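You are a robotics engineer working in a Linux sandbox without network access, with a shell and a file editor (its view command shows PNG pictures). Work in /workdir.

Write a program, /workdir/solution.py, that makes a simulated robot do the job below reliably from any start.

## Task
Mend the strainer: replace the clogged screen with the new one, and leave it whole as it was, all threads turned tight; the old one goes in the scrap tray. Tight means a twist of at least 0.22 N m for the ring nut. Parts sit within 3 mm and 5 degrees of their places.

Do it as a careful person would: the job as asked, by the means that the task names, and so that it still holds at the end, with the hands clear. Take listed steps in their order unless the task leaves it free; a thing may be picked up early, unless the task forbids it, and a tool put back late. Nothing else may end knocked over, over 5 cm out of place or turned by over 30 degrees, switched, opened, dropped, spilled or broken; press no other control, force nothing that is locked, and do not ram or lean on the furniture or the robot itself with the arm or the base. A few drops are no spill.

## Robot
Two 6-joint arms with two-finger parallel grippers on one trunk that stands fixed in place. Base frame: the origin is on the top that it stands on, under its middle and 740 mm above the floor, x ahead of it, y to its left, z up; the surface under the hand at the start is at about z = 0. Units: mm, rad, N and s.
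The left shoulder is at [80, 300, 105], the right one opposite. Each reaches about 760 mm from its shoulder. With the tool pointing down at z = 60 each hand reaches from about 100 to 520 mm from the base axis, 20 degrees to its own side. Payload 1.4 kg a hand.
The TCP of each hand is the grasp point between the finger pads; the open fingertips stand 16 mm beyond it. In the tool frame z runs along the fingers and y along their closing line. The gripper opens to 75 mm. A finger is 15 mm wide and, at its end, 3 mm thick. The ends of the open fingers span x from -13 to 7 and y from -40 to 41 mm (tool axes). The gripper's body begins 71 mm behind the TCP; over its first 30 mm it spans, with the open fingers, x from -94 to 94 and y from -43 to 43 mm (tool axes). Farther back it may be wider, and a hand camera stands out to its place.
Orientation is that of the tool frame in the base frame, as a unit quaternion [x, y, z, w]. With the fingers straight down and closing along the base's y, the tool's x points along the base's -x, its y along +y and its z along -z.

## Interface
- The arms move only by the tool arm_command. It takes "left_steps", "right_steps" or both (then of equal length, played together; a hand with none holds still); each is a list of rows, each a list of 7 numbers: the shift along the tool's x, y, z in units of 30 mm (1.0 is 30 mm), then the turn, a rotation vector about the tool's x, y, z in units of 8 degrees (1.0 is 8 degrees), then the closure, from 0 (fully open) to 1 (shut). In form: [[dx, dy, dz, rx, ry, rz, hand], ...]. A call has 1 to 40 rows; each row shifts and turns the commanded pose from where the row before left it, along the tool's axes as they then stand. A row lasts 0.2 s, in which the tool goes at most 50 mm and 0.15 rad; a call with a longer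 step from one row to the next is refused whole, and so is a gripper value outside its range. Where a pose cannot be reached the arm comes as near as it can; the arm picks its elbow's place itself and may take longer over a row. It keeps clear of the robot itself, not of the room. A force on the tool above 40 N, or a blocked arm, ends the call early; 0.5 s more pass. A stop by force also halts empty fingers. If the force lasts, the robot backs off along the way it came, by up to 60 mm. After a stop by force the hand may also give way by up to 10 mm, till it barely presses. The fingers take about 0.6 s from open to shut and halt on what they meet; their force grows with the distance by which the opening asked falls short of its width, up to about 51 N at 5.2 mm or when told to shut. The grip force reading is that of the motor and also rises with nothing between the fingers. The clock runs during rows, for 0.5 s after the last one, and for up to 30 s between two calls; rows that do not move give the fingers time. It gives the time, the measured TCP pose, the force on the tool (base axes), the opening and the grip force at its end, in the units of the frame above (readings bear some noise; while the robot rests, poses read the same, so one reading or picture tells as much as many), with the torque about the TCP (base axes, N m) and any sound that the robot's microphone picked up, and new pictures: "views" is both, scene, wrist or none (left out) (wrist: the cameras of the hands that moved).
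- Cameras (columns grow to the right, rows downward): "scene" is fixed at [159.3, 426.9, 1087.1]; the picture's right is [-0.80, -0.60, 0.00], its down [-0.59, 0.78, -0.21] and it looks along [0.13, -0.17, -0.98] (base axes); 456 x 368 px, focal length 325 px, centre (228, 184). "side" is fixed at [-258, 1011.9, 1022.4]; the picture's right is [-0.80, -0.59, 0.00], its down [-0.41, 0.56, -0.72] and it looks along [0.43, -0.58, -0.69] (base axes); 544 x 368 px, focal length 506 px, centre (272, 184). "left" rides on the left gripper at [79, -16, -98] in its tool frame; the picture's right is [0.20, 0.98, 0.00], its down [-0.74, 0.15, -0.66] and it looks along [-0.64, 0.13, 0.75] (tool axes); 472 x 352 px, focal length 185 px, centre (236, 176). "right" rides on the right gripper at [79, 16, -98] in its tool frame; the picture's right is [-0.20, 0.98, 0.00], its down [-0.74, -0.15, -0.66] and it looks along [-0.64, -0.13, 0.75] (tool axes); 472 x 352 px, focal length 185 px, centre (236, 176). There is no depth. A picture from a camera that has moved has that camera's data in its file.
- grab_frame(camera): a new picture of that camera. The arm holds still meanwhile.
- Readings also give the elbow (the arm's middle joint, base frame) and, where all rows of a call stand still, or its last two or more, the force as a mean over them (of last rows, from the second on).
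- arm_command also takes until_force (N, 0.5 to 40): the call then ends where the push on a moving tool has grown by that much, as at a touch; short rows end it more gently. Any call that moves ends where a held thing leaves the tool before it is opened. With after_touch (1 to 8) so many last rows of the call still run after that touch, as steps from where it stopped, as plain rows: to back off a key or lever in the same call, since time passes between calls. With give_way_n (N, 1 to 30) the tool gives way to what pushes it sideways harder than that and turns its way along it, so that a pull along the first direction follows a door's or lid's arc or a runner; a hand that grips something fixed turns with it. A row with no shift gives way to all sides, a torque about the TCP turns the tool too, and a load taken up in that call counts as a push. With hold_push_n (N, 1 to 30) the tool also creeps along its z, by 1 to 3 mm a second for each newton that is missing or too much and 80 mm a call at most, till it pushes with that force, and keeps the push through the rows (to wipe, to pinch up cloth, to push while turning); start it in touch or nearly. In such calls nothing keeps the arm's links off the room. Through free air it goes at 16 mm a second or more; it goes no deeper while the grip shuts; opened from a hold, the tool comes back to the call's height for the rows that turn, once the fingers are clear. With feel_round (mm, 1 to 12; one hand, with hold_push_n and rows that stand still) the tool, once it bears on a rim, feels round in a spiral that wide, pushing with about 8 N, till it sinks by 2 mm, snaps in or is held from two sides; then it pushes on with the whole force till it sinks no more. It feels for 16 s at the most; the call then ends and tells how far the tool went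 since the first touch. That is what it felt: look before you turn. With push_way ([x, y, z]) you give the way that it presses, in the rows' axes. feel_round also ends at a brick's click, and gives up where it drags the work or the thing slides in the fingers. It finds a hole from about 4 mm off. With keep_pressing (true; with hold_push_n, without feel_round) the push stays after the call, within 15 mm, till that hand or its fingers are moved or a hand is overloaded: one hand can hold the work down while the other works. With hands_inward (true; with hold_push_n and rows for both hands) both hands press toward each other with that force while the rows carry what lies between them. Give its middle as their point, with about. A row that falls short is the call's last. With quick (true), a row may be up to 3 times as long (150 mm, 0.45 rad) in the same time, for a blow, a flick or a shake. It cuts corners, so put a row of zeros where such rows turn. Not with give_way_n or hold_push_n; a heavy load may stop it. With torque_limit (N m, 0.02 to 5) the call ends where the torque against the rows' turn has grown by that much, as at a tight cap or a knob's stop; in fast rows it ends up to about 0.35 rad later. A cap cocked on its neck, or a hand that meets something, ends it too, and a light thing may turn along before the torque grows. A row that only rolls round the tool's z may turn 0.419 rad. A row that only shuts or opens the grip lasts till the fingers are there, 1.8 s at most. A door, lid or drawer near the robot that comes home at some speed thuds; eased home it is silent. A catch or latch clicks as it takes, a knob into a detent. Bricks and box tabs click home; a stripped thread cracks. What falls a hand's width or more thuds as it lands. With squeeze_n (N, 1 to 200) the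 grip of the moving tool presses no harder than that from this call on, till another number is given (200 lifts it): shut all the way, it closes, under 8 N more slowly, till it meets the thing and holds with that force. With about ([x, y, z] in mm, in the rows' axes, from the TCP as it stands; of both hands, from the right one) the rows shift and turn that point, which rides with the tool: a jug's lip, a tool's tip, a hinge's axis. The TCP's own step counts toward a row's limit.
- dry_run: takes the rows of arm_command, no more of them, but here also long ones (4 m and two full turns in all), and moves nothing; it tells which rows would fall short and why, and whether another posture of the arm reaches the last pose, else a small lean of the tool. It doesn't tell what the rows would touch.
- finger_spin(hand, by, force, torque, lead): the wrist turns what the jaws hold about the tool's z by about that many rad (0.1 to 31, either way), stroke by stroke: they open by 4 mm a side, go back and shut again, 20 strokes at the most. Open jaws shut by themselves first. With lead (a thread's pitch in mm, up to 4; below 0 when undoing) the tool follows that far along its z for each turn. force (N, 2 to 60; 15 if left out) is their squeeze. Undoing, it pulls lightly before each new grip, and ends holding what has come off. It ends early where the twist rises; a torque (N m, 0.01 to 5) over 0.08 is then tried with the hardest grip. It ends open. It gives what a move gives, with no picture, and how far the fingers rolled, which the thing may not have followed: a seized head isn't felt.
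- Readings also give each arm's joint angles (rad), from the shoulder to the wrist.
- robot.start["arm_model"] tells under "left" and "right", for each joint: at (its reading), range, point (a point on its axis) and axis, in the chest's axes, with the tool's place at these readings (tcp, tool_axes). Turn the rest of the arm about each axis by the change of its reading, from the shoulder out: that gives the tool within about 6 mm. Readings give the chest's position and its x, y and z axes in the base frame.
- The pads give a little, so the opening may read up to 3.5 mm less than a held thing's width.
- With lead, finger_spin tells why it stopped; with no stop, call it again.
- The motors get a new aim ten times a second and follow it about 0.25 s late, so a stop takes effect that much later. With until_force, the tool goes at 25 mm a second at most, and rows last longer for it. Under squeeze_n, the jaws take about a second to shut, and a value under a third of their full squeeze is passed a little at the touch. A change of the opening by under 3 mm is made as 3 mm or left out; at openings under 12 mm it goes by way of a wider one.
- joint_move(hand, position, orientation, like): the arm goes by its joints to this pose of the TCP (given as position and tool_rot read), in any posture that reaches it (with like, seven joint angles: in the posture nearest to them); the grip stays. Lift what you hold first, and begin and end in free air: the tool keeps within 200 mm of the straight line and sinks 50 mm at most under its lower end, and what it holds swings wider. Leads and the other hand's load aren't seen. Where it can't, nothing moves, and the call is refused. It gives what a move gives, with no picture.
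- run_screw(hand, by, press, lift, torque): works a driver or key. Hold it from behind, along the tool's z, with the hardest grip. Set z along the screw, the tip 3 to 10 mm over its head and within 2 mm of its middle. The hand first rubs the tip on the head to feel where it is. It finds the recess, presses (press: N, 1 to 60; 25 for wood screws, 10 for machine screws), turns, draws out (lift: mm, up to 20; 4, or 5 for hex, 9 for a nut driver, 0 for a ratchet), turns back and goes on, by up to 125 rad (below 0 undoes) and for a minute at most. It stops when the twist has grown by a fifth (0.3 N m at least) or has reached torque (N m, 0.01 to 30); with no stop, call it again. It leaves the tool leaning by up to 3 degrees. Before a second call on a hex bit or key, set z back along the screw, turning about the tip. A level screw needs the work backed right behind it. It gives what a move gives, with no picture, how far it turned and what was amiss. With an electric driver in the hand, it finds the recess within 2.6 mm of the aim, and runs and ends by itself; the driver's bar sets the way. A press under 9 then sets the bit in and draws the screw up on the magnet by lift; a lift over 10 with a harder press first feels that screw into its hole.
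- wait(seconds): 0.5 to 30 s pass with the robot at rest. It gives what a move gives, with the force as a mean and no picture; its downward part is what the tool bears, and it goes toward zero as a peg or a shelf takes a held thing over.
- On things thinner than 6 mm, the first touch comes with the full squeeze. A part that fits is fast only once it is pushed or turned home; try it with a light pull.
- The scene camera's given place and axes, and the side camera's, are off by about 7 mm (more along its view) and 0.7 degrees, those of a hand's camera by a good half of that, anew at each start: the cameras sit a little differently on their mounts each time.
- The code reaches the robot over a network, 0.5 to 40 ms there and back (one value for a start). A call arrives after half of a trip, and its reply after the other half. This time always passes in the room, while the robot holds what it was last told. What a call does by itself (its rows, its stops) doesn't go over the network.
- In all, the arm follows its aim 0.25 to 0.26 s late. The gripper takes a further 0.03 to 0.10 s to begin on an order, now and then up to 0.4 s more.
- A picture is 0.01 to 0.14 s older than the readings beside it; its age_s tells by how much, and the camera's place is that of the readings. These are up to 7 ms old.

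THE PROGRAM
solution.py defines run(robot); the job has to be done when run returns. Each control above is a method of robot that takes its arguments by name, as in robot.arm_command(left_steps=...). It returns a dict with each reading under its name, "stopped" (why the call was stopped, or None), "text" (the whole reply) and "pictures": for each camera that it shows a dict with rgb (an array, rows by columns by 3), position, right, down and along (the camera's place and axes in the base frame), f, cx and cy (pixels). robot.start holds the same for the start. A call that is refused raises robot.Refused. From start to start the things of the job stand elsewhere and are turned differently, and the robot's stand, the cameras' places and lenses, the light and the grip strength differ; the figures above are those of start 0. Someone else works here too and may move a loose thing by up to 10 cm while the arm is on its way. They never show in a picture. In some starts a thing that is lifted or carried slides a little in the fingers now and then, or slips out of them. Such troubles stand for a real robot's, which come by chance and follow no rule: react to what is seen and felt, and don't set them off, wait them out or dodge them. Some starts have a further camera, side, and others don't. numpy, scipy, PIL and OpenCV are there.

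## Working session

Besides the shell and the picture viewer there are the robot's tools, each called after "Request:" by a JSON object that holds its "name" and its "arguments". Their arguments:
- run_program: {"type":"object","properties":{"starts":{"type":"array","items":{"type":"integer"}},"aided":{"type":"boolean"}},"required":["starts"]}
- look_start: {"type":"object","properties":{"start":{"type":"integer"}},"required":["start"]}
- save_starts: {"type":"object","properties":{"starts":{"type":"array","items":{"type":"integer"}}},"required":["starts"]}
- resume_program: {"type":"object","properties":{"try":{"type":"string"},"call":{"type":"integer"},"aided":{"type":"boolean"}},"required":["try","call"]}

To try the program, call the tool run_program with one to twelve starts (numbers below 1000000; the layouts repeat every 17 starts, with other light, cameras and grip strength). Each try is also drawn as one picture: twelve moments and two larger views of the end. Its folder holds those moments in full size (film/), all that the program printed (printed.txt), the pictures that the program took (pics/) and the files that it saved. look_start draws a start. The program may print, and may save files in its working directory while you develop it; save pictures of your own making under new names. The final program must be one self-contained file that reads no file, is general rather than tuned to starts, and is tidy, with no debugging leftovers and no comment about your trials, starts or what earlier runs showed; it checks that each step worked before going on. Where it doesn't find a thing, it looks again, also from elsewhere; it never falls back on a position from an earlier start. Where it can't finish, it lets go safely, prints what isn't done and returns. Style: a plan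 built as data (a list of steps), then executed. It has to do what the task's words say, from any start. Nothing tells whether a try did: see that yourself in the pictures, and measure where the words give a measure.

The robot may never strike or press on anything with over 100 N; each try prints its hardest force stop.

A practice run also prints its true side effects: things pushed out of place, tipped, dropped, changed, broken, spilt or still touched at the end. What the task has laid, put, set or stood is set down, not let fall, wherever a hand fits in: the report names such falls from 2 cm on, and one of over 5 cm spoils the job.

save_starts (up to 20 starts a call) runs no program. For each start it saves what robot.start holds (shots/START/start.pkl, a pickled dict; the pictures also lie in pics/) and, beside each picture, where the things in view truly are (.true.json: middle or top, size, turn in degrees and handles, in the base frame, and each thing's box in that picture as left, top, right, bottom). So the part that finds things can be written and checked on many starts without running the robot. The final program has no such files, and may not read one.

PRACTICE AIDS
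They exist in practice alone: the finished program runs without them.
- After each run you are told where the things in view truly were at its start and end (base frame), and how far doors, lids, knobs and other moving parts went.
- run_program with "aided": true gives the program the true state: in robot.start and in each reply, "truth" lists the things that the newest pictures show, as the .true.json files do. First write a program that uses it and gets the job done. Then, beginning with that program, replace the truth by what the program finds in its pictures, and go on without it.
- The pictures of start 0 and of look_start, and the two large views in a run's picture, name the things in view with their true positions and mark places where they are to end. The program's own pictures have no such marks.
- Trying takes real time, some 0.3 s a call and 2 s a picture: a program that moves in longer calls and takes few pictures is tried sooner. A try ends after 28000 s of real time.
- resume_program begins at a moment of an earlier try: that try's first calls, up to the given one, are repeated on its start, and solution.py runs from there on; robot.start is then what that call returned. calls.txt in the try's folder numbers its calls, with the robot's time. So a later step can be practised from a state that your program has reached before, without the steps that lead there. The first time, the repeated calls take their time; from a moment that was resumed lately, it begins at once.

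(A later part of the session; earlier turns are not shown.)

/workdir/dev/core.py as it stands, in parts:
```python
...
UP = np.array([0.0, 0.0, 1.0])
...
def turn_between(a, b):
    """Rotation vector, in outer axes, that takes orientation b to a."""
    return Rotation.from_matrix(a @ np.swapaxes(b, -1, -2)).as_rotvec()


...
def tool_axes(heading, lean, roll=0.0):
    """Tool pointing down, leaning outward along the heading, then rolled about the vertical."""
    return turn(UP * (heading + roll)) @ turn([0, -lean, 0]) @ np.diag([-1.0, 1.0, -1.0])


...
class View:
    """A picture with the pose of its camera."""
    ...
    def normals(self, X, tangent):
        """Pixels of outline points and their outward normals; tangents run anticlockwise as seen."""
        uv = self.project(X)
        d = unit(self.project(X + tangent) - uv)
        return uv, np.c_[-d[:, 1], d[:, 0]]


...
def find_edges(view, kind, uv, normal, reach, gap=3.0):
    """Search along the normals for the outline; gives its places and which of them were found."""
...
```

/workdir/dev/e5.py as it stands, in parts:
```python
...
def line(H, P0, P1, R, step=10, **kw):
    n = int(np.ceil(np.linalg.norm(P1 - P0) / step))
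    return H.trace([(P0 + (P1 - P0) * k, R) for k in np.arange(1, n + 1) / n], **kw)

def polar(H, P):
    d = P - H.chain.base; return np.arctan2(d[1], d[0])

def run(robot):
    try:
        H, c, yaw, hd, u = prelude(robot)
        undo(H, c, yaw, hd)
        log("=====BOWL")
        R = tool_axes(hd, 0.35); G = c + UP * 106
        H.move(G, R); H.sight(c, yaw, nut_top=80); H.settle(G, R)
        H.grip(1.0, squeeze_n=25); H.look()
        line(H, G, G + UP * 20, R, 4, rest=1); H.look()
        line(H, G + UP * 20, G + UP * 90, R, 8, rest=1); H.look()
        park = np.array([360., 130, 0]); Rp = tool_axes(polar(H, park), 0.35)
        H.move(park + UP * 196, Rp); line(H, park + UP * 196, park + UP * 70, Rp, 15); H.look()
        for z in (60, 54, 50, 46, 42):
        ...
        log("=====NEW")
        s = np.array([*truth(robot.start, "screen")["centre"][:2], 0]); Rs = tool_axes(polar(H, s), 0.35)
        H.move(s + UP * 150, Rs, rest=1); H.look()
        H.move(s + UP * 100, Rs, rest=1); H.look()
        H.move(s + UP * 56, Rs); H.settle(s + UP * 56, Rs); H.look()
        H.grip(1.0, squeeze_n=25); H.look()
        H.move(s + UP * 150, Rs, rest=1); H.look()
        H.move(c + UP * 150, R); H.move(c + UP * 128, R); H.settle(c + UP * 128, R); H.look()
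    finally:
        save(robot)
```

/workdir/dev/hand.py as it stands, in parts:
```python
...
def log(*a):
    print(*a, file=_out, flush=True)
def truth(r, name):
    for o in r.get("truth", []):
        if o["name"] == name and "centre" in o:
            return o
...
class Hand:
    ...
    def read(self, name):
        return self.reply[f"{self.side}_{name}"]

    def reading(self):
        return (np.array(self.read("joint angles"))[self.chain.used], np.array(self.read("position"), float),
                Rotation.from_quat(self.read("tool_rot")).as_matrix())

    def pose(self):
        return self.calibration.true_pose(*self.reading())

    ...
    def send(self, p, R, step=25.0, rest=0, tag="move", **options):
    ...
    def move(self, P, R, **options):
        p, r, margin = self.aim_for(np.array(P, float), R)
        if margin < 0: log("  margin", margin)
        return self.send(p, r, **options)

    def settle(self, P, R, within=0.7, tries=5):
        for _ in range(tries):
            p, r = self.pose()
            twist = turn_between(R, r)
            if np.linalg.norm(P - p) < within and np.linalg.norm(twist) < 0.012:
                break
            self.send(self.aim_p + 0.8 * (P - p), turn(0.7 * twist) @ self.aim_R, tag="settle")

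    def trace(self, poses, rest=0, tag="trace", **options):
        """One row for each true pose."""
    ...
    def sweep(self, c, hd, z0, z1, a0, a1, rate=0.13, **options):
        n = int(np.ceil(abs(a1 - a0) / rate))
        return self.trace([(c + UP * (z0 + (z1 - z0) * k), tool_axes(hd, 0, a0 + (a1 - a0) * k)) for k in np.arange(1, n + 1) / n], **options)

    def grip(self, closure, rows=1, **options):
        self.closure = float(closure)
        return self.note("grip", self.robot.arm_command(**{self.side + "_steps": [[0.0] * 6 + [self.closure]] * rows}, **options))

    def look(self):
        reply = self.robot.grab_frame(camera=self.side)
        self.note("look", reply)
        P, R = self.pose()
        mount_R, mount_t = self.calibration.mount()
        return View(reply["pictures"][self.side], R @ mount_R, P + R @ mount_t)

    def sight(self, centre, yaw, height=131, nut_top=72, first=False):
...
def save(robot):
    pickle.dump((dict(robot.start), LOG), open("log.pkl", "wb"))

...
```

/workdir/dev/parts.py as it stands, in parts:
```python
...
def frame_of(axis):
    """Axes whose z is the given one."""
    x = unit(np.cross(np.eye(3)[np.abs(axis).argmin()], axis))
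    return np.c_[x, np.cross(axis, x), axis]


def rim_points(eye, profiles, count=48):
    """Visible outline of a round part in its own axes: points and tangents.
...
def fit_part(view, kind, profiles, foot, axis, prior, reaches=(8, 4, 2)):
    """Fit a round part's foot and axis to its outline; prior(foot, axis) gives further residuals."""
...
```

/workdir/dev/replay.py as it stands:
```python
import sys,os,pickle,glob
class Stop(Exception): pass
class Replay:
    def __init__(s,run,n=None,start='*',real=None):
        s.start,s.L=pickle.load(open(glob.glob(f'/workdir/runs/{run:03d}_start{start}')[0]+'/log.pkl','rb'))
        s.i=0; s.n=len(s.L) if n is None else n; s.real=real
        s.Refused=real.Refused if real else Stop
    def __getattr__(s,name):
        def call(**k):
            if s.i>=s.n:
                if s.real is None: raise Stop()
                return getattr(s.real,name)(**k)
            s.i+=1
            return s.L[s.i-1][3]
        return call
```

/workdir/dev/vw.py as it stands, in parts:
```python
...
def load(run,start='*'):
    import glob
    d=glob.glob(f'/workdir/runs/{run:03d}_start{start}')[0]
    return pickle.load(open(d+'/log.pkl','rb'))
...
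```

View /workdir/view/a.png

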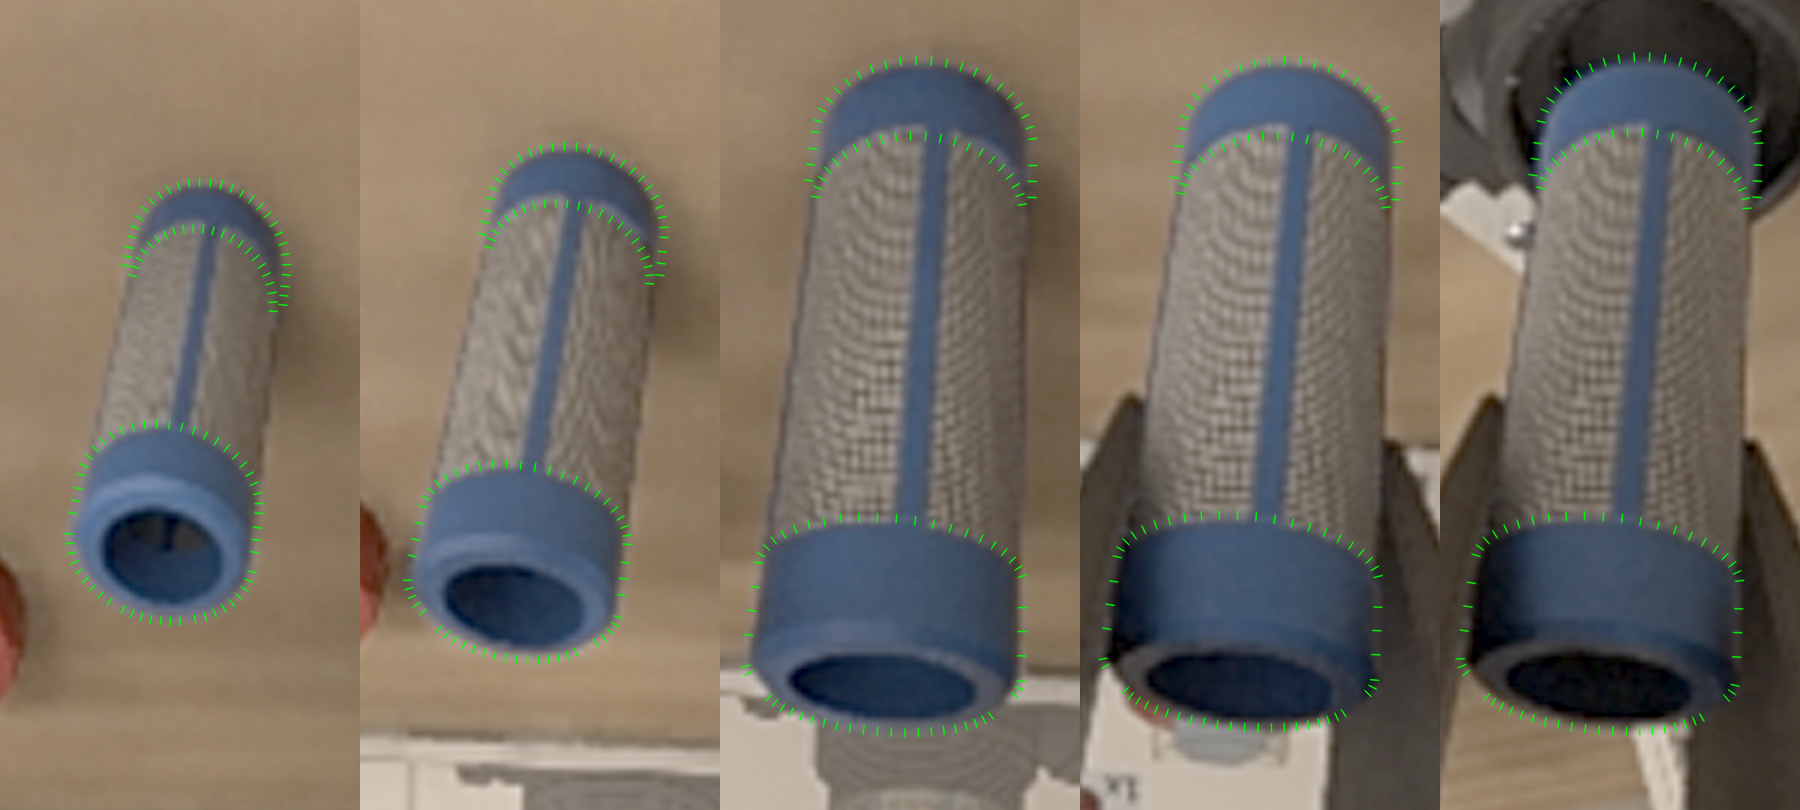

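```bash
cd /workdir/dev; cat > /tmp/z.py <<'E'
import sys; sys.path.insert(0,'/workdir/dev')
from vw import *
exec(''.join(open('/workdir/dev/'+f).read() for f in ('core.py','parts.py')))
np.set_printoptions(suppress=True,precision=2)
V=pickle.load(open('/tmp/v6.pkl','rb'))
def prof(s):
    c,h,h2,r,rm=s
    return [[(0,0),(r-c,0),(r,c),(r,h)],[(r,78-h2),(r,78-c),(r-c,78),(0,78)]]
def cost(s,show=False):
    out=[]
    for i in (115,117,124,126):
        pic,R,t,(P,Rt),_,tr=V[i]; v=View(pic,R,t)
        o=[o for o in tr if o['name']=='screen' and 'centre' in o][0]; f0=np.array(o['centre'])-UP*39
        f,a,ag=fit_part(v,'blue',prof(s),f0,UP,lambda f,a: np.r_[(f-f0)/20,(a-UP)/0.2])
        F=frame_of(a); X,T=rim_points((t-f)@F,prof(s)); uv,n=v.normals(f+X@F.T,T@F.T); e,ok=find_edges(v,'blue',uv,n,2); m=((e-uv)*n).sum(1)[ok]
        out.append([*(f-f0),*np.degrees(a[:2]),np.sqrt(np.mean(np.minimum(m**2,1))),ok.mean()])
    return np.array(out)
for s in [(2,12,12,14,0),(2,11,11,14,0),(2,10,10,14,0),(2,11,12,14,0),(2,12,11,14,0),(2,12,12,13.8,0),(2.5,12,12,13.8,0),(1.5,12,12,13.7,0),(2,12,12,13.6,0),(2,11.5,12,13.7,0)]:
    o=cost(s); print(s,o.mean(0),o[:,2])
E
python /tmp/z.py
```

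```text
(2, 12, 12, 14, 0) [-2.93  2.56 -2.63  2.37 -0.78  0.39  0.82] [-2.16 -2.6  -2.51 -3.24]
(2, 11, 11, 14, 0) [-3.11  2.6  -1.75  1.02 -0.38  0.53  0.8 ] [-0.56 -1.57 -2.09 -2.78]
(2, 10, 10, 14, 0) [-3.    2.56 -0.89 -0.42  0.08  0.56  0.77] [ 1.06 -0.46 -1.83 -2.34]
(2, 11, 12, 14, 0) [-2.91  2.54 -2.63  2.34 -0.76  0.48  0.82] [-2.15 -2.61 -2.51 -3.25]
(2, 12, 11, 14, 0) [-3.16  2.65 -1.75  1.06 -0.42  0.47  0.81] [-0.62 -1.51 -2.06 -2.81]
(2, 12, 12, 13.8, 0) [-3.61  2.72 -1.84  2.13 -0.69  0.38  0.82] [-0.58 -1.71 -2.15 -2.91]
(2.5, 12, 12, 13.8, 0) [-4.32  2.93 -1.02  2.06 -0.67  0.45  0.82] [ 0.84 -0.78 -1.66 -2.46]
(1.5, 12, 12, 13.7, 0) [-3.25  2.6  -2.23  2.05 -0.65  0.31  0.82] [-1.2  -2.19 -2.41 -3.13]
(2, 12, 12, 13.6, 0) [-4.29  2.9  -1.03  1.88 -0.61  0.37  0.82] [ 0.99 -0.81 -1.74 -2.57]
(2, 11.5, 12, 13.7, 0) [-3.97  2.81 -1.43  2.01 -0.65  0.44  0.83] [ 0.21 -1.26 -1.93 -2.73]
```

```bash
cd /workdir/dev; python - <<'E'
s=open('e5.py').read()
s=s.replace("    finally:\n        save(robot)\n","        more(H, c, yaw, hd, u, park)\n    finally:\n        save(robot)\n").replace("def run(robot):\n","def run(robot):\n    import sys; sys.path.insert(0, '/workdir/dev')\n    from replay import Replay\n    robot = Replay(6, 137, real=robot)\n")
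s+='''
SCREEN = [[(0, 0), (12.3, 0), (13.8, 1.5), (13.8, 12)], [(13.8, 66), (13.8, 76.5), (12.3, 78), (0, 78)]]
NUT = [[(0, 0), (28.5, 0), (28.5, 20), (0, 20)]]
def sync(H):
    _, H.aim_p, H.aim_R = H.reading(); H.aim_p = H.aim_p + UP * 2

def lower(H, P, R, zs):
    for z in zs:
        p, r = H.pose()
        H.send(H.aim_p + 0.6 * (P - p) * [1, 1, 0] + UP * (z - P[2]), H.aim_R, tag="lower", rest=1); P = np.r_[P[:2], z]

def more(H, c, yaw, hd, u, park):
    sync(H)
    log("=====INSERT")
    v = H.sight(c, yaw, height=62, nut_top=None); P, R = H.pose()
    f0 = P - UP * 57
    f, a, ag = fit_part(v, "blue", SCREEN, f0, UP, lambda f, a: np.r_[(f - f0) / 1.5, (a - UP) / 0.02])
    log("held", f, a * 57, ag)
    G = P + (c - f) * [1, 1, 0]; off = P[2] - f[2]
    H.settle(G, R)
    lower(H, G, R, off + np.array([66, 60, 56])); H.look()
    lower(H, np.r_[G[:2], off + 56], R, off + np.array([52, 48, 44, 40, 36, 32])); H.look()
    H.send(H.aim_p + UP * 8, H.aim_R)
    H.grip(0.0); H.look()
    H.move(c + UP * 160, R, rest=1); H.sight(c, yaw, nut_top=None)
    for roll in (0.8, -0.8):
        H.move(c + UP * 150, tool_axes(hd, 0.2, roll), rest=1); H.sight(c, yaw, nut_top=None)
    log("=====BOWL")
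    R = tool_axes(hd, 0.35); Rp = tool_axes(polar(H, park), 0.35)
    H.move(c + UP * 170, R); H.move(park + UP * 150, Rp, rest=1)
    f0 = park
    for z in (100, 48):
        v = H.look()
        f0, a, ag = fit_part(v, "red", NUT, f0, UP, lambda f, a: np.r_[(f - f0) / [20, 20, 1], (a - UP) / 0.01]); log("nut", f0, a * 57, ag)
        G = f0 * [1, 1, 0] + UP * z
        H.move(G, Rp, rest=1)
    H.settle(G, Rp); H.look(); H.grip(1.0, squeeze_n=25); H.look()
    line(H, G, G + UP * 148, Rp, 15); H.look()
    H.move(c + UP * 190, R, rest=1); H.settle(c + UP * 190, R)
    v = H.sight(c, yaw, nut_top=None); P, R = H.pose()
    f0 = P - UP * 54
    f, a, ag = fit_part(v, "red", NUT, f0, UP, lambda f, a: np.r_[(f - f0) / [3, 3, 1], (a - UP) / 0.02]); log("held", f, a * 57, ag)
    G = P + (c - f) * [1, 1, 0]; H.settle(G, R)
    lower(H, G, R, [175, 160, 145, 130, 124]); v = H.sight(c, yaw, nut_top=None); P, _ = H.pose()
    f0 = P - UP * 54
    f, a, ag = fit_part(v, "red", NUT, f0, UP, lambda f, a: np.r_[(f - f0) / [3, 3, 1], (a - UP) / 0.02]); log("held", f, a * 57, ag)
    G = P + (c - f) * [1, 1, 0]; H.settle(G, R)
    lower(H, G, R, [119, 115, 111, 107, 103, 99, 95]); H.look()
    H.send(H.aim_p + UP * 8, H.aim_R)
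    H.grip(0.0); H.look()
    log("=====NUT")
    H.move(c + UP * 110, tool_axes(hd, 0.1), rest=1); H.sight(c, yaw, nut_top=80)
    z = 74.; R = tool_axes(hd, 0, 1.1)
    H.move(c + UP * z, R); H.settle(c + UP * z, R, 1.2); a = -1.1
    for i in range(13):
        if i: H.sweep(c, hd, z, z, a, 1.1, tag="back")
        H.grip(1.0, squeeze_n=20)
        r = H.sweep(c, hd, z - 2, z - 2.85, 1.1, -1.1, tag="tighten", torque_limit=0.3, rest=1); z = max(66, z - .85)
        H.look()
        if r["stopped"]:
            break
        H.grip(0.0)
    sync(H); H.grip(0.0); P, R = H.pose(); H.move(P + UP * 50, R); H.sight(c, yaw)
'''
open('e6.py','w').write(s)
E
cat core.py parts.py hand.py e6.py > ../solution.py; tail -3 ../runs/006_start2/calls.txt; ls ../runs/006_start2
```

```text
135 198.5 s arm_command
136 199.3 s arm_command
137 199.3 s grab_frame
calls.txt
film
film.png
log.pkl
log.txt
pics
printed.txt
solution.py
```

Request:
{"name": "resume_program", "arguments": {"try": "006_start2", "call": 137, "aided": true}}

```text
start 2: the program ran to its end; ended at 360 s after 118 calls; force stops 0; side effects: none; picture: runs/007_start2/film.png
truly, at the start (base frame, mm): screen middle [285.0, 219.0, 39.0], turned -17.0 degrees; strainer bowl middle [250.0, 50.0, 93.0], turned -90.0 degrees; ring nut middle [250.0, 50.0, 62.0], turned -90.0 degrees; clogged screen middle [250.0, 50.0, 83.0], turned -90.0 degrees; scrap tray top [250.0, -220.0, 4.0], turned -90.0 degrees; scrap tray middle [250.0, -220.0, 20.0], turned -90.0 degrees; leaflet middle [554.0, 55.0, 133.0], turned -94.0 degrees
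truly, at the end (base frame, mm): screen middle [249.0, 50.0, 83.0], turned -50.0 degrees; strainer bowl middle [250.0, 49.0, 93.0], turned -92.0 degrees; ring nut middle [250.0, 50.0, 62.0], turned 49.0 degrees; clogged screen middle [246.0, -153.0, 43.0], turned -104.0 degrees; scrap tray top [250.0, -219.0, 4.0], turned -90.0 degrees; scrap tray middle [250.0, -219.0, 20.0], turned -90.0 degrees; leaflet middle [554.0, 55.0, 133.0], turned -94.0 degrees
```

```bash
cd /workdir; sed -n '/=====INSERT/,$p' runs/007_start2/log.txt | sed 's/clog\[[^]]*\] y-*[0-9]* t[0-9]*//' | cut -c1-260
```

```text
=====INSERT
138 look 199.3 P [250.4  48.9 128. ] z [ 12.  -15.6] lag [ 0.  0. -2.] F [-2.8, 1.9, -3.1] Tz 0.06 gap 27.0 23.9 scre[247, 51, 110] y-50 t1 stra[362, 126, 35] y-68 t0 ring[362, 126, 10] y102 t0 
  sight {'plate': (58, 0.95)} dP [-0.2 -0.1 -0.1] dR [-0.   0.1 -0. ] P [250.2  48.8 128. ]
held [248.5  50.7  68.2] [ 0.8 -1.7 57. ] (np.int64(80), np.float64(0.7692307692307693))
139 settle 201.8 P [250.2  48.6 128.1] z [ 11.9 -15.6] lag [-1.2  0.4 -1.9] F [-0.9, 1.8, -1.1] Tz 0.01 gap 27.0 23.8 
140 settle 202.5 P [251.3  47.8 128.2] z [ 11.9 -15.6] lag [-1.3 -0.  -1.6] F [-2.3, 2.5, -1.9] Tz 0.03 gap 27.0 23.6 
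141 lower 203.5 P [251.9  47.2 128.3] z [ 12.1 -15.8] lag [-1.  -0.8  0.8] F [-0.3, 0.7, 0.9] Tz 0.01 gap 27.0 24.1 
142 lower 204.4 P [251.6  48.5 121.7] z [ 12.  -15.6] lag [-1.  -0.2 -0. ] F [0.1, -1.0, 1.0] Tz 0.04 gap 27.0 23.8 
143 lower 205.3 P [251.4  48.7 118.3] z [ 12.  -15.7] lag [-1.2  0.1  0.6] F [-0.4, -0.9, 0.0] Tz 0.05 gap 27.0 24.3 
144 look 205.3 P [251.4  48.7 118.3] z [ 12.  -15.7] lag [-1.2  0.1  0.6] F [-0.4, -0.9, 0.0] Tz 0.05 gap 27.0 24.3 scre[248, 50, 101] y-50 t1 stra[362, 126, 35] y-68 t0 ring[362, 126, 10] y102 t0 
145 lower 206.3 P [252.1  48.1 114.4] z [ 12.  -15.6] lag [-0.6 -0.2  0.9] F [0.5, 0.0, 1.7] Tz 0.05 gap 27.0 24.8 
146 lower 207.2 P [252.   48.5 110.4] z [ 12.  -15.6] lag [-0.4  0.1  0.8] F [0.3, -0.7, 1.2] Tz 0.01 gap 27.0 24.2 
147 lower 208.2 P [251.8  47.8 106.7] z [ 12.1 -15.8] lag [-0.3 -0.6  1.1] F [-0.2, -0.1, 0.2] Tz -0.01 gap 27.0 23.9 
148 lower 209.1 P [251.5  47.8 103.4] z [ 12.1 -15.7] lag [-0.5 -0.9  1.8] F [0.8, -0.1, 0.5] Tz 0.05 gap 27.0 23.8 
149 lower 210.0 P [252.1  47.9 100.5] z [ 12.2 -15.9] lag [ 0.  -1.1  3. ] F [-0.5, -0.7, 2.6] Tz 0.01 gap 27.0 24.6 
150 lower 211.0 P [252.1  48.  100.4] z [ 12.2 -15.9] lag [ 0.3 -1.1  6.9] F [0.8, -1.4, 7.3] Tz 0.02 gap 27.0 23.4 
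151 look 211.0 P [252.1  48.  100.4] z [ 12.2 -15.9] lag [ 0.3 -1.1  6.9] F [0.8, -1.4, 7.3] Tz 0.02 gap 27.0 23.4 scre[249, 50, 83] y-50 t1 stra[362, 126, 35] y-68 t0 ring[362, 126, 10] y102 t0 
152 move 211.7 P [252.1  48.1 100.7] z [ 12.2 -15.9] lag [ 0.4 -1.  -0.8] F [-1.3, 0.5, -1.6] Tz 0.03 gap 27.0 24.2 
153 grip 212.8 P [250.9  49.1 100.6] z [ 12.  -15.6] lag [-0.9  0.  -1. ] F [-0.4, -0.6, -0.6] Tz 0.01 gap 74.8 0.1 
154 look 212.8 P [250.9  49.1 100.6] z [ 12.  -15.6] lag [-0.9  0.  -1. ] F [-0.4, -0.6, -0.6] Tz 0.01 gap 74.8 0.1 scre[250, 50, 83] y-50 t0 stra[362, 126, 35] y-68 t0 ring[362, 126, 10] y102 t0 
155 move 214.2 P [249.7  50.  154.3] z [ 11.6 -15.4] lag [-0.2 -0.2 -5.8] F [-0.9, 0.4, -0.8] Tz 0.01 gap 74.8 0.1 
156 look 214.2 P [249.7  50.  154.3] z [ 11.6 -15.4] lag [-0.2 -0.2 -5.8] F [-0.9, 0.4, -0.8] Tz 0.01 gap 74.8 0.1 scre[250, 50, 83] y-50 t0 stra[362, 126, 35] y-68 t0 ring[362, 126, 10] y102 t0 
  sight {'plate': (51, 1.0)} dP [ 0.3  0.  -0.1] dR [-0.  -0.1  0.1] P [249.9  50.  154.2]
157 move 216.8 P [247.6  48.4 148.7] z [11.3 -1.8] lag [-2.5 -1.7 -1.1] F [-1.9, 0.9, -1.4] Tz -0.03 gap 74.8 0.1 
158 look 216.8 P [247.6  48.4 148.7] z [11.3 -1.8] lag [-2.5 -1.7 -1.1] F [-1.9, 0.9, -1.4] Tz -0.03 gap 74.8 0.1 scre[250, 50, 83] y-50 t0 stra[362, 126, 35] y-68 t0 ring[362, 126, 10] y102 t0 
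  sight {'plate': (85, 1.0)} dP [-0.  -0.5  0.5] dR [-0.2 -0.1 -0.2] P [247.6  47.9 149.2]
159 move 220.8 P [249.7  50.5 149.6] z [ -1.4 -11.1] lag [-0.3  0.5 -0.4] F [0.3, 0.8, 0.8] Tz 0.01 gap 74.8 0.0 
160 look 220.8 P [249.7  50.5 149.6] z [ -1.4 -11.1] lag [-0.3  0.5 -0.4] F [0.3, 0.8, 0.8] Tz 0.01 gap 74.8 0.0 scre[250, 50, 83] y-50 t0 stra[362, 126, 35] y-68 t0 ring[362, 126, 10] y102 t0 
  sight {'plate': (67, 1.0)} dP [ 0.1  0.1 -0.5] dR [ 0. -0. -0.] P [249.7  50.6 149.1]
=====BOWL
161 move 223.3 P [247.4  49.2 168.3] z [ 11.5 -15.4] lag [-2.6 -0.8 -1.8] F [-0.3, 1.0, -1.6] Tz -0.02 gap 74.8 0.0 
162 move 225.2 P [357.2 130.1 149.2] z [16.9 -9.6] lag [-2.8  0.1 -1. ] F [-0.9, 0.5, -1.2] Tz -0.03 gap 74.8 0.1 
163 look 225.2 P [357.2 130.1 149.2] z [16.9 -9.6] lag [-2.8  0.1 -1. ] F [-0.9, 0.5, -1.2] Tz -0.03 gap 74.8 0.1 scre[250, 50, 83] y-50 t0 stra[362, 126, 35] y-68 t0 ring[362, 126, 10] y102 t0 
nut [357.9 130.2  -0.7] [ 0. -0. 57.] (np.int64(37), np.float64(0.6851851851851852))
164 move 226.6 P [356.5 129.3 100.7] z [17.1 -9.6] lag [-1.4 -1.   0.7] F [0.7, 0.0, 1.1] Tz 0.01 gap 74.8 0.1 
165 look 226.6 P [356.5 129.3 100.7] z [17.1 -9.6] lag [-1.4 -1.   0.7] F [0.7, 0.0, 1.1] Tz 0.01 gap 74.8 0.1 scre[250, 50, 83] y-50 t0 stra[362, 126, 35] y-68 t0 ring[362, 126, 10] y102 t0 
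nut [357.7 129.4  -1.5] [ 0. -0. 57.] (np.int64(35), np.float64(0.6481481481481481))
166 move 227.9 P [357.1 128.1  50.5] z [17.2 -9.8] lag [-0.7 -1.3  2.5] F [-0.2, 0.7, 0.8] Tz 0.01 gap 74.8 0.0 
167 settle 228.7 P [358.  129.5  48.6] z [17.4 -9.7] lag [-0.2 -1.   2.6] F [0.4, -0.7, 1.0] Tz 0.0 gap 74.8 0.0 
168 look 228.7 P [358.  129.5  48.6] z [17.4 -9.7] lag [-0.2 -1.   2.6] F [0.4, -0.7, 1.0] Tz 0.0 gap 74.8 0.0 scre[250, 50, 83] y-50 t0 stra[362, 126, 35] y-68 t0 ring[362, 126, 10] y102 t0 
169 grip 231.0 P [356.9 130.2  46.3] z [17.  -9.5] lag [-1.3 -0.3  0.2] F [0.4, -0.9, 0.2] Tz -0.01 gap 39.7 23.2 
170 look 231.0 P [356.9 130.2  46.3] z [17.  -9.5] lag [-1.3 -0.3  0.2] F [0.4, -0.9, 0.2] Tz -0.01 gap 39.7 23.2 scre[250, 50, 83] y-50 t0 stra[362, 126, 35] y-68 t0 ring[362, 126, 10] y102 t0 
171 trace 233.6 P [356.5 130.1 192.1] z [16.7 -9.5] lag [-1.1  0.6 -4. ] F [-2.2, 2.5, -3.7] Tz 0.01 gap 39.7 23.4 
172 look 233.6 P [356.5 130.1 192.1] z [16.7 -9.5] lag [-1.1  0.6 -4. ] F [-2.2, 2.5, -3.7] Tz 0.01 gap 39.7 23.4 scre[250, 50, 83] y-50 t0 stra[357, 127, 181] y-68 t0 ring[358, 127, 150] y102 t0 
173 move 235.6 P [250.5  49.4 188.4] z [ 11.5 -15.3] lag [ 0.6 -0.6 -1.7] F [0.8, -1.4, 0.1] Tz -0.02 gap 39.7 23.2 
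174 settle 236.3 P [249.8  50.1 189.1] z [ 11.5 -15.3] lag [ 0.2 -0.3 -2.3] F [1.0, -1.4, 0.2] Tz -0.03 gap 39.7 23.4 
175 settle 237.1 P [249.5  50.8 190.1] z [ 11.8 -15.8] lag [-0.3  0.5 -1.9] F [0.8, -1.6, 0.8] Tz 0.0 gap 39.7 23.8 
176 settle 237.8 P [249.4  50.8 190. ] z [ 12.  -15.6] lag [-0.8  1.1 -1.9] F [1.2, -0.3, 0.4] Tz -0.06 gap 39.7 23.1 
177 settle 238.5 P [249.3  50.5 190. ] z [ 11.9 -15.6] lag [-1.4  1.4 -1.9] F [-0.3, 1.1, -1.5] Tz -0.03 gap 39.7 23.5 
178 settle 239.2 P [249.1  50.5 190. ] z [ 11.9 -15.6] lag [-2.1  1.8 -1.9] F [0.3, 0.3, -0.8] Tz 0.0 gap 39.7 23.5 
179 look 239.2 P [249.1  50.5 190. ] z [ 11.9 -15.6] lag [-2.1  1.8 -1.9] F [0.3, 0.3, -0.8] Tz 0.0 gap 39.7 23.5 scre[250, 50, 83] y-50 t0 stra[247, 48, 175] y-92 t1 ring[248, 48, 144] y79 t1 
  sight {'plate': (46, 0.98)} dP [-0.1 -0.1  0. ] dR [-0.1  0.   0. ] P [249.1  50.4 190.1]
held [249.7  48.2 134.3] [ 0.5 -0.5 57. ] (np.int64(27), np.float64(0.5))
180 settle 240.1 P [249.7  50.9 190.1] z [ 11.9 -15.7] lag [-1.7  0.9 -1.9] F [1.0, -0.6, -0.7] Tz 0.02 gap 39.7 23.4 
181 settle 240.8 P [249.7  51.  190.1] z [ 11.9 -15.7] lag [-1.4 -0.1 -1.9] F [-0.3, -0.9, -0.3] Tz 0.0 gap 39.7 23.2 
182 settle 241.5 P [249.3  51.5 190. ] z [ 11.9 -15.7] lag [-1.5 -0.6 -2. ] F [0.3, -2.5, 0.8] Tz 0.02 gap 39.7 23.2 
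183 settle 242.3 P [249.2  52.5 190. ] z [ 11.9 -15.7] lag [-1.6 -0.2 -2. ] F [0.4, -1.4, 0.6] Tz 0.06 gap 39.7 23.0 
184 lower 243.2 P [248.5  52.4 175.2] z [ 11.7 -15.5] lag [-2.1 -0.5 -1.8] F [0.4, -1.9, -0.5] Tz 0.03 gap 39.7 23.3 
185 lower 244.1 P [249.5  52.9 160.1] z [ 11.9 -15.5] lag [-1.3 -0.3 -1.9] F [1.5, -2.0, 1.2] Tz 0.03 gap 39.7 23.4 
186 lower 245.1 P [249.1  53.9 145.7] z [ 12.  -15.5] lag [-1.3  0.7 -1.3] F [1.6, -2.5, 2.1] Tz 0.04 gap 39.7 23.4 
187 lower 246.0 P [249.1  53.6 131.6] z [ 12.  -15.6] lag [-1.2  0.9 -0.5] F [1.2, -1.0, 0.0] Tz 0.03 gap 39.7 23.8 
188 lower 246.9 P [248.6  53.  125.8] z [ 12.  -15.6] lag [-1.7  1.  -0.2] F [0.5, -0.4, -0.1] Tz 0.0 gap 39.7 23.2 
189 look 246.9 P [248.6  53.  125.8] z [ 12.  -15.6] lag [-1.7  1.  -0.2] F [0.5, -0.4, -0.1] Tz 0.0 gap 39.7 23.2 scre[249, 50, 83] y-50 t0 stra[248, 50, 111] y-92 t1 ring[249, 50, 80] y79 t1 
  sight {'plate': (55, 1.0)} dP [-0.   0.   0.1] dR [ 0.  0. -0.] P [248.5  53.1 125.9]
held [248.5  51.5  71.3] [ 0.1  0.1 57. ] (np.int64(26), np.float64(0.48148148148148145))
190 settle 247.7 P [249.3  52.7 126. ] z [ 12.  -15.8] lag [-2.1  1.8 -0. ] F [-0.2, 1.3, -0.6] Tz -0.01 gap 39.7 23.1 
191 settle 248.5 P [249.6  52.9 125.1] z [ 12.  -15.6] lag [-2.4  2.8 -1. ] F [-2.9, 0.5, -1.3] Tz 0.05 gap 39.7 23.4 
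192 settle 249.2 P [249.7  50.9 124. ] z [ 11.6 -15.6] lag [-2.5  1.8 -2.6] F [-3.3, 3.7, -3.7] Tz 0.07 gap 39.7 23.4 
193 settle 249.9 P [250.4  50.7 125.6] z [ 11.7 -15.6] lag [-2.2  1.1 -2.6] F [-2.8, 2.7, -4.4] Tz 0.06 gap 39.7 23.3 
194 settle 250.7 P [250.3  51.8 125.4] z [ 11.6 -15.5] lag [-1.9  1.4 -3. ] F [-1.0, 0.4, -1.9] Tz 0.03 gap 39.7 23.7 
195 lower 251.6 P [250.9  51.4 120.4] z [ 11.7 -15.6] lag [-1.   1.  -1.1] F [1.2, -0.2, -0.2] Tz 0.04 gap 39.7 23.6 
196 lower 252.5 P [249.9  52.7 115.3] z [ 11.6 -15.4] lag [-1.3  1.9 -2.4] F [0.8, 0.1, 0.7] Tz 0.03 gap 39.7 23.3 
197 lower 253.5 P [249.9  52.3 112.2] z [ 11.6 -15.5] lag [-1.4  2.1 -1.4] F [-0.2, -1.3, 0.2] Tz 0.01 gap 39.7 23.5 
198 lower 254.4 P [249.4  51.9 109.9] z [ 11.6 -15.5] lag [-1.9  2.   0.3] F [0.1, -0.1, 0.0] Tz -0.02 gap 39.7 23.7 
199 lower 255.3 P [249.4  52.2 108.2] z [ 11.7 -15.7] lag [-2.2  2.4  2.6] F [0.2, 1.1, 4.5] Tz 0.04 gap 39.7 23.7 
200 lower 256.3 P [249.5  52.5 108. ] z [ 11.8 -15.7] lag [-2.5  3.1  6.5] F [1.5, -0.4, 7.9] Tz 0.06 gap 39.7 23.3 
201 lower 257.2 P [248.9  52.1 107.8] z [ 11.8 -15.8] lag [-3.4  3.2 10.3] F [0.0, -0.3, 9.0] Tz -0.01 gap 39.7 23.4 
202 look 257.2 P [248.9  52.1 107.8] z [ 11.8 -15.8] lag [-3.4  3.2 10.3] F [0.0, -0.3, 9.0] Tz -0.01 gap 39.7 23.4 scre[249, 50, 83] y-50 t0 stra[250, 49, 93] y-92 t0 ring[250, 50, 70] y81 t0 
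203 move 258.1 P [249.2  52.2 108.2] z [ 11.8 -15.8] lag [-3.1  3.3  2.7] F [-2.2, 3.1, -1.7] Tz -0.03 gap 39.7 23.0 
204 grip 259.1 P [249.2  51.7 106. ] z [ 11.8 -15.5] lag [-3.1  2.7  0.5] F [-1.2, 1.5, 0.5] Tz 0.0 gap 74.8 0.0 
205 look 259.1 P [249.2  51.7 106. ] z [ 11.8 -15.5] lag [-3.1  2.7  0.5] F [-1.2, 1.5, 0.5] Tz 0.0 gap 74.8 0.0 scre[249, 50, 83] y-50 t0 stra[250, 49, 93] y-92 t0 ring[250, 50, 70] y81 t0 
=====NUT
206 move 260.4 P [249.   51.  110.5] z [ 3.5 -4.4] lag [-1.1  1.   0.4] F [0.2, -0.8, 0.1] Tz -0.02 gap 74.8 0.0 
207 look 260.4 P [249.   51.  110.5] z [ 3.5 -4.4] lag [-1.1  1.   0.4] F [0.2, -0.8, 0.1] Tz -0.02 gap 74.8 0.0 scre[249, 50, 83] y-50 t0 stra[250, 49, 93] y-92 t0 ring[250, 50, 70] y81 t0 
  sight {'plate': (67, 0.99), 'red': (36, 0.95)} dP [ 0.4  0.1 -0. ] dR [ 0.2 -0.1  0. ] P [249.4  51.1 110.5]
208 move 263.5 P [249.   49.2  74.2] z [-0.   0.2] lag [-1.  -0.9  0.1] F [-1.2, 0.6, 0.0] Tz -0.07 gap 74.8 0.1 
209 settle 264.2 P [250.2  50.6  73.2] z [ 0.1 -0. ] lag [-0.5 -0.  -0.6] F [3.0, -3.2, 0.6] Tz 0.01 gap 74.8 0.1 
210 grip 265.9 P [250.1  48.3  72. ] z [ 0.1 -0.4] lag [-0.6 -2.4 -1.6] F [-0.8, -0.3, 0.2] Tz -0.03 gap 57.4 20.0 
211 tighten 270.1 P [252.5  48.7  71.8] z [-0.1 -0.3] lag [ 2.6 -1.3  0.8] F [3.2, -1.5, 2.4] Tz 0.03 gap 57.4 19.7 
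212 look 270.1 P [252.5  48.7  71.8] z [-0.1 -0.3] lag [ 2.6 -1.3  0.8] F [3.2, -1.5, 2.4] Tz 0.03 gap 57.4 19.7 scre[249, 50, 83] y-50 t0 stra[250, 49, 93] y-92 t0 ring[250, 50, 69] y-44 t0 
213 grip 271.1 P [249.4  48.7  71. ] z [-0.2  0. ] lag [-0.6 -1.3 -0.1] F [0.4, -1.5, 0.8] Tz -0.02 gap 75.1 0.0 
214 back 275.0 P [248.9  49.1  73.7] z [-0.1  0.2] lag [-1.1 -0.9  0.5] F [3.9, -3.2, 1.1] Tz -0.09 gap 75.1 0.0 
215 grip 276.8 P [249.7  48.1  73.3] z [ 0.  -0.3] lag [-0.3 -1.9  0.3] F [0.3, -1.9, 0.3] Tz -0.01 gap 56.8 19.2 
216 tighten 280.9 P [252.6  49.4  71.8] z [ 0.  -0.3] lag [ 2.7 -0.6  1.6] F [4.6, -4.8, 3.5] Tz 0.08 gap 56.8 18.2 
217 look 280.9 P [252.6  49.4  71.8] z [ 0.  -0.3] lag [ 2.7 -0.6  1.6] F [4.6, -4.8, 3.5] Tz 0.08 gap 56.8 18.2 scre[249, 50, 83] y-50 t0 stra[250, 49, 93] y-92 t0 ring[250, 50, 68] y-170 t0 
218 grip 281.9 P [249.8  49.3  70.9] z [-0.1  0.1] lag [-0.2 -0.7  0.5] F [1.2, -0.6, 0.1] Tz -0.02 gap 74.8 0.2 
219 back 285.9 P [248.7  48.9  72.1] z [-0.3  0.3] lag [-1.4 -1.1 -0.3] F [2.9, -4.4, 1.6] Tz -0.04 gap 74.8 0.0 
220 grip 287.6 P [249.5  48.1  72.1] z [-0.1 -0.3] lag [-0.5 -1.9 -0.1] F [1.9, -2.4, 0.3] Tz 0.03 gap 57.4 19.8 
221 tighten 291.8 P [252.8  49.2  71.1] z [-0.1  0.1] lag [ 2.9 -0.7  1.7] F [3.4, -3.8, 0.8] Tz 0.05 gap 57.4 20.4 
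222 look 291.8 P [252.8  49.2  71.1] z [-0.1  0.1] lag [ 2.9 -0.7  1.7] F [3.4, -3.8, 0.8] Tz 0.05 gap 57.4 20.4 scre[249, 50, 83] y-50 t0 stra[250, 49, 93] y-92 t0 ring[250, 50, 67] y65 t0 
223 grip 292.7 P [251.2  47.   70.9] z [ 0.2 -0. ] lag [ 1.2 -2.9  1.6] F [1.6, -1.7, 0.8] Tz 0.05 gap 75.1 0.0 
224 back 296.7 P [248.4  48.7  71.6] z [-0.1  0.2] lag [-1.7 -1.4  0.1] F [3.7, -3.2, 0.9] Tz -0.05 gap 75.1 0.1 
225 grip 298.6 P [248.8  47.7  71.3] z [ 0.  -0.2] lag [-1.3 -2.3 -0. ] F [1.7, -1.9, 0.4] Tz -0.02 gap 56.8 20.0 
226 tighten 303.6 P [253.   49.8  70.1] z [ 0.1 -0. ] lag [ 3.1 -0.1  1.5] F [5.2, -1.7, 2.2] Tz 0.08 gap 56.8 20.4 
227 look 303.6 P [253.   49.8  70.1] z [ 0.1 -0. ] lag [ 3.1 -0.1  1.5] F [5.2, -1.7, 2.2] Tz 0.08 gap 56.8 20.4 scre[249, 50, 83] y-50 t0 stra[250, 49, 93] y-92 t0 ring[250, 50, 66] y-59 t0 
228 grip 304.6 P [251.3  48.6  70. ] z [0.1 0.1] lag [ 1.3 -1.3  1.4] F [2.1, -2.0, 2.4] Tz -0.03 gap 74.8 0.2 
229 back 308.7 P [247.5  48.8  70.6] z [-0.1  0.2] lag [-2.6 -1.3  0. ] F [-1.8, 1.5, -0.7] Tz -0.05 gap 74.8 0.0 
230 grip 310.4 P [248.8  48.   71. ] z [-0.1 -0.3] lag [-1.2 -2.   0.5] F [0.0, 0.5, 0.1] Tz 0.01 gap 57.4 20.4 
231 tighten 314.6 P [252.6  49.6  69.6] z [0.5 0.2] lag [ 2.7 -0.3  1.9] F [4.2, -2.3, 2.2] Tz 0.06 gap 57.7 20.1 
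232 look 314.6 P [252.6  49.6  69.6] z [0.5 0.2] lag [ 2.7 -0.3  1.9] F [4.2, -2.3, 2.2] Tz 0.06 gap 57.7 20.1 scre[249, 50, 83] y-50 t0 stra[250, 49, 93] y-92 t0 ring[250, 50, 65] y175 t0 
233 grip 315.8 P [251.3  48.4  69.3] z [0.4 0.2] lag [ 1.3 -1.5  1.6] F [2.3, -1.9, 0.6] Tz 0.06 gap 74.5 0.0 
234 back 319.7 P [248.3  48.4  69.9] z [-0.3  0.3] lag [-1.8 -1.7  0.1] F [0.3, -1.2, -0.4] Tz -0.09 gap 74.5 0.1 
235 grip 321.3 P [248.5  47.9  69.9] z [-0.1 -0.3] lag [-1.6 -2.2  0.3] F [-2.4, 2.0, 0.4] Tz -0.02 gap 57.1 20.4 
236 tighten 325.4 P [252.9  50.3  68.5] z [0.3 0.2] lag [3.  0.4 1.6] F [4.3, -2.4, 1.7] Tz 0.07 gap 56.8 19.6 
237 look 325.4 P [252.9  50.3  68.5] z [0.3 0.2] lag [3.  0.4 1.6] F [4.3, -2.4, 1.7] Tz 0.07 gap 56.8 19.6 scre[249, 50, 83] y-50 t0 stra[250, 49, 93] y-92 t0 ring[250, 50, 64] y52 t0 
238 grip 326.4 P [251.1  49.1  68.3] z [0.  0.2] lag [ 1.1 -0.8  1.3] F [1.1, -0.7, 0.7] Tz 0.02 gap 74.8 0.0 
239 back 330.4 P [247.6  48.8  69.5] z [-0.1  0.2] lag [-2.5 -1.2  0.5] F [2.7, -5.2, 1.9] Tz -0.02 gap 74.8 0.1 
240 grip 332.2 P [248.6  47.9  69. ] z [-0.1 -0.1] lag [-1.4 -2.1  0.2] F [0.7, -2.3, 0.6] Tz 0.05 gap 57.4 20.0 
241 tighten 336.3 P [252.6  49.9  67.8] z [0.3 0.1] lag [ 2.6 -0.   1.8] F [3.6, -0.1, 0.0] Tz 0.03 gap 57.4 21.0 
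242 look 336.3 P [252.6  49.9  67.8] z [0.3 0.1] lag [ 2.6 -0.   1.8] F [3.6, -0.1, 0.0] Tz 0.03 gap 57.4 21.0 scre[249, 50, 83] y-50 t0 stra[250, 49, 93] y-92 t0 ring[250, 50, 64] y-74 t0 
243 grip 337.3 P [249.8  48.3  67.3] z [0.2 0.1] lag [-0.3 -1.6  1.3] F [1.3, -1.6, -0.3] Tz 0.0 gap 75.1 0.2 
244 back 341.3 P [247.6  48.   68.8] z [-0.1  0.3] lag [-2.6 -2.   0.7] F [-0.3, 1.0, -0.1] Tz -0.05 gap 75.1 0.1 
245 grip 342.8 P [247.7  47.5  68.7] z [-0.2 -0. ] lag [-2.4 -2.5  0.7] F [-2.2, 0.3, -0.1] Tz 0.1 gap 57.1 20.1 
246 tighten 347.0 P [253.2  51.   67.3] z [0.4 0.2] lag [3.2 1.1 2. ] F [3.2, -1.2, 2.0] Tz 0.04 gap 57.1 19.6 
247 look 347.0 P [253.2  51.   67.3] z [0.4 0.2] lag [3.2 1.1 2. ] F [3.2, -1.2, 2.0] Tz 0.04 gap 57.1 19.6 scre[249, 50, 83] y-50 t0 stra[250, 49, 93] y-92 t0 ring[250, 50, 63] y163 t0 
248 grip 347.9 P [249.5  49.9  66.4] z [0.1 0.2] lag [-0.6 -0.1  1.1] F [2.4, -2.0, 1.4] Tz 0.04 gap 75.1 0.1 
249 back 351.9 P [247.6  47.6  68.6] z [-0.1  0.3] lag [-2.6 -2.4  1.3] F [0.6, -1.2, 0.1] Tz -0.04 gap 75.1 0.1 
250 grip 353.6 P [248.2  47.7  67.7] z [-0.1 -0. ] lag [-1.9 -2.3  0.6] F [-0.6, -0.8, -0.2] Tz 0.05 gap 57.4 20.3 
251 tighten 357.6 P [253.3  52.5  66. ] z [0.5 0.3] lag [3.5 2.4 1.6] F [1.5, 1.4, -0.1] Tz -0.29 gap 57.7 21.7 stopped in row 18 (left hand): the torque grew by the amount asked; the commanded pose is now the measured one 
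252 look 357.6 P [253.3  52.5  66. ] z [0.5 0.3] lag [3.5 2.4 1.6] F [1.5, 1.4, -0.1] Tz -0.29 gap 57.7 21.7 scre[249, 50, 83] y-50 t0 stra[250, 49, 93] y-92 t0 ring[250, 50, 62] y49 t0 
253 grip 358.6 P [251.4  52.8  66.5] z [-0.1  0.1] lag [-1.9  0.2 -1.5] F [-1.3, 1.7, -1.2] Tz -0.01 gap 74.5 0.0 
254 move 359.5 P [250.1  53.4 111.8] z [-0.5  0.2] lag [-1.1  0.5 -4.7] F [-0.1, 0.3, -1.9] Tz 0.01 gap 74.5 0.1 
255 look 359.5 P [250.1  53.4 111.8] z [-0.5  0.2] lag [-1.1  0.5 -4.7] F [-0.1, 0.3, -1.9] Tz 0.01 gap 74.5 0.1 scre[249, 50, 83] y-50 t0 stra[250, 49, 93] y-92 t0 ring[250, 50, 62] y49 t0 
  sight {'plate': (80, 0.94), 'red': (9, 0.25)} dP [-0.8  0.2 -1. ] dR [-0.1  0.2 -0.1] P [249.3  53.7 110.8]
```

```bash
cd /workdir/dev; sed -n 248,252p ../runs/007_start2/calls.txt
python - <<'E'
s=open('e6.py').read()
s=s.replace("Replay(6, 137","Replay(7, 250")
s=s.replace("""        r = H.sweep(c, hd, z - 2, z - 2.85, 1.1, -1.1, tag="tighten", torque_limit=0.3, rest=1)""","""        if i == 8:
            log("=====SEAT")
            H.sweep(c, hd, z - 2, z - 2.85, 1.1, -0.3, tag="tighten", rest=2)
            for k, a in enumerate(np.arange(-0.35, -1.9, -0.05)):
                H.trace([(c + UP * (z - 2.85), tool_axes(hd, 0, a))], rest=3, tag="creep", views="wrist" if k % 3 == 0 else "none")
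                o = truth(H.reply, "ring nut")
                log("   aim %.1f lag %.2f" % (np.degrees(a), np.degrees(turn_between(H.reading()[2], H.aim_R)[2])), H.read("ft_torque"), o)
            return
        r = H.sweep(c, hd, z - 2, z - 2.85, 1.1, -1.1, tag="tighten", torque_limit=0.3, rest=1)""")
open('e7.py','w').write(s)
E
cat core.py parts.py hand.py e7.py > ../solution.py
```

```text
248 347.9 s arm_command
249 351.9 s arm_command
250 353.6 s arm_command
251 357.6 s arm_command
252 357.6 s grab_frame
```

Request:
{"name": "resume_program", "arguments": {"try": "007_start2", "call": 250, "aided": true}}

```text
start 2: the program ran to its end; ended at 401 s after 32 calls; force stops 0; side effects: filter nut is still touched; picture: runs/008_start2/film.png
truly, at the start (base frame, mm): screen middle [285.0, 219.0, 39.0], turned -17.0 degrees; strainer bowl middle [250.0, 50.0, 93.0], turned -90.0 degrees; ring nut middle [250.0, 50.0, 62.0], turned -90.0 degrees; clogged screen middle [250.0, 50.0, 83.0], turned -90.0 degrees; scrap tray top [250.0, -220.0, 4.0], turned -90.0 degrees; scrap tray middle [250.0, -220.0, 20.0], turned -90.0 degrees; leaflet middle [554.0, 55.0, 133.0], turned -94.0 degrees
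truly, at the end (base frame, mm): screen middle [249.0, 50.0, 83.0], turned -50.0 degrees; strainer bowl middle [250.0, 49.0, 93.0], turned -93.0 degrees; ring nut middle [250.0, 50.0, 62.0], turned 47.0 degrees; clogged screen middle [246.0, -153.0, 43.0], turned -104.0 degrees; scrap tray top [250.0, -219.0, 4.0], turned -90.0 degrees; scrap tray middle [250.0, -219.0, 20.0], turned -90.0 degrees; leaflet middle [554.0, 55.0, 133.0], turned -94.0 degrees
```

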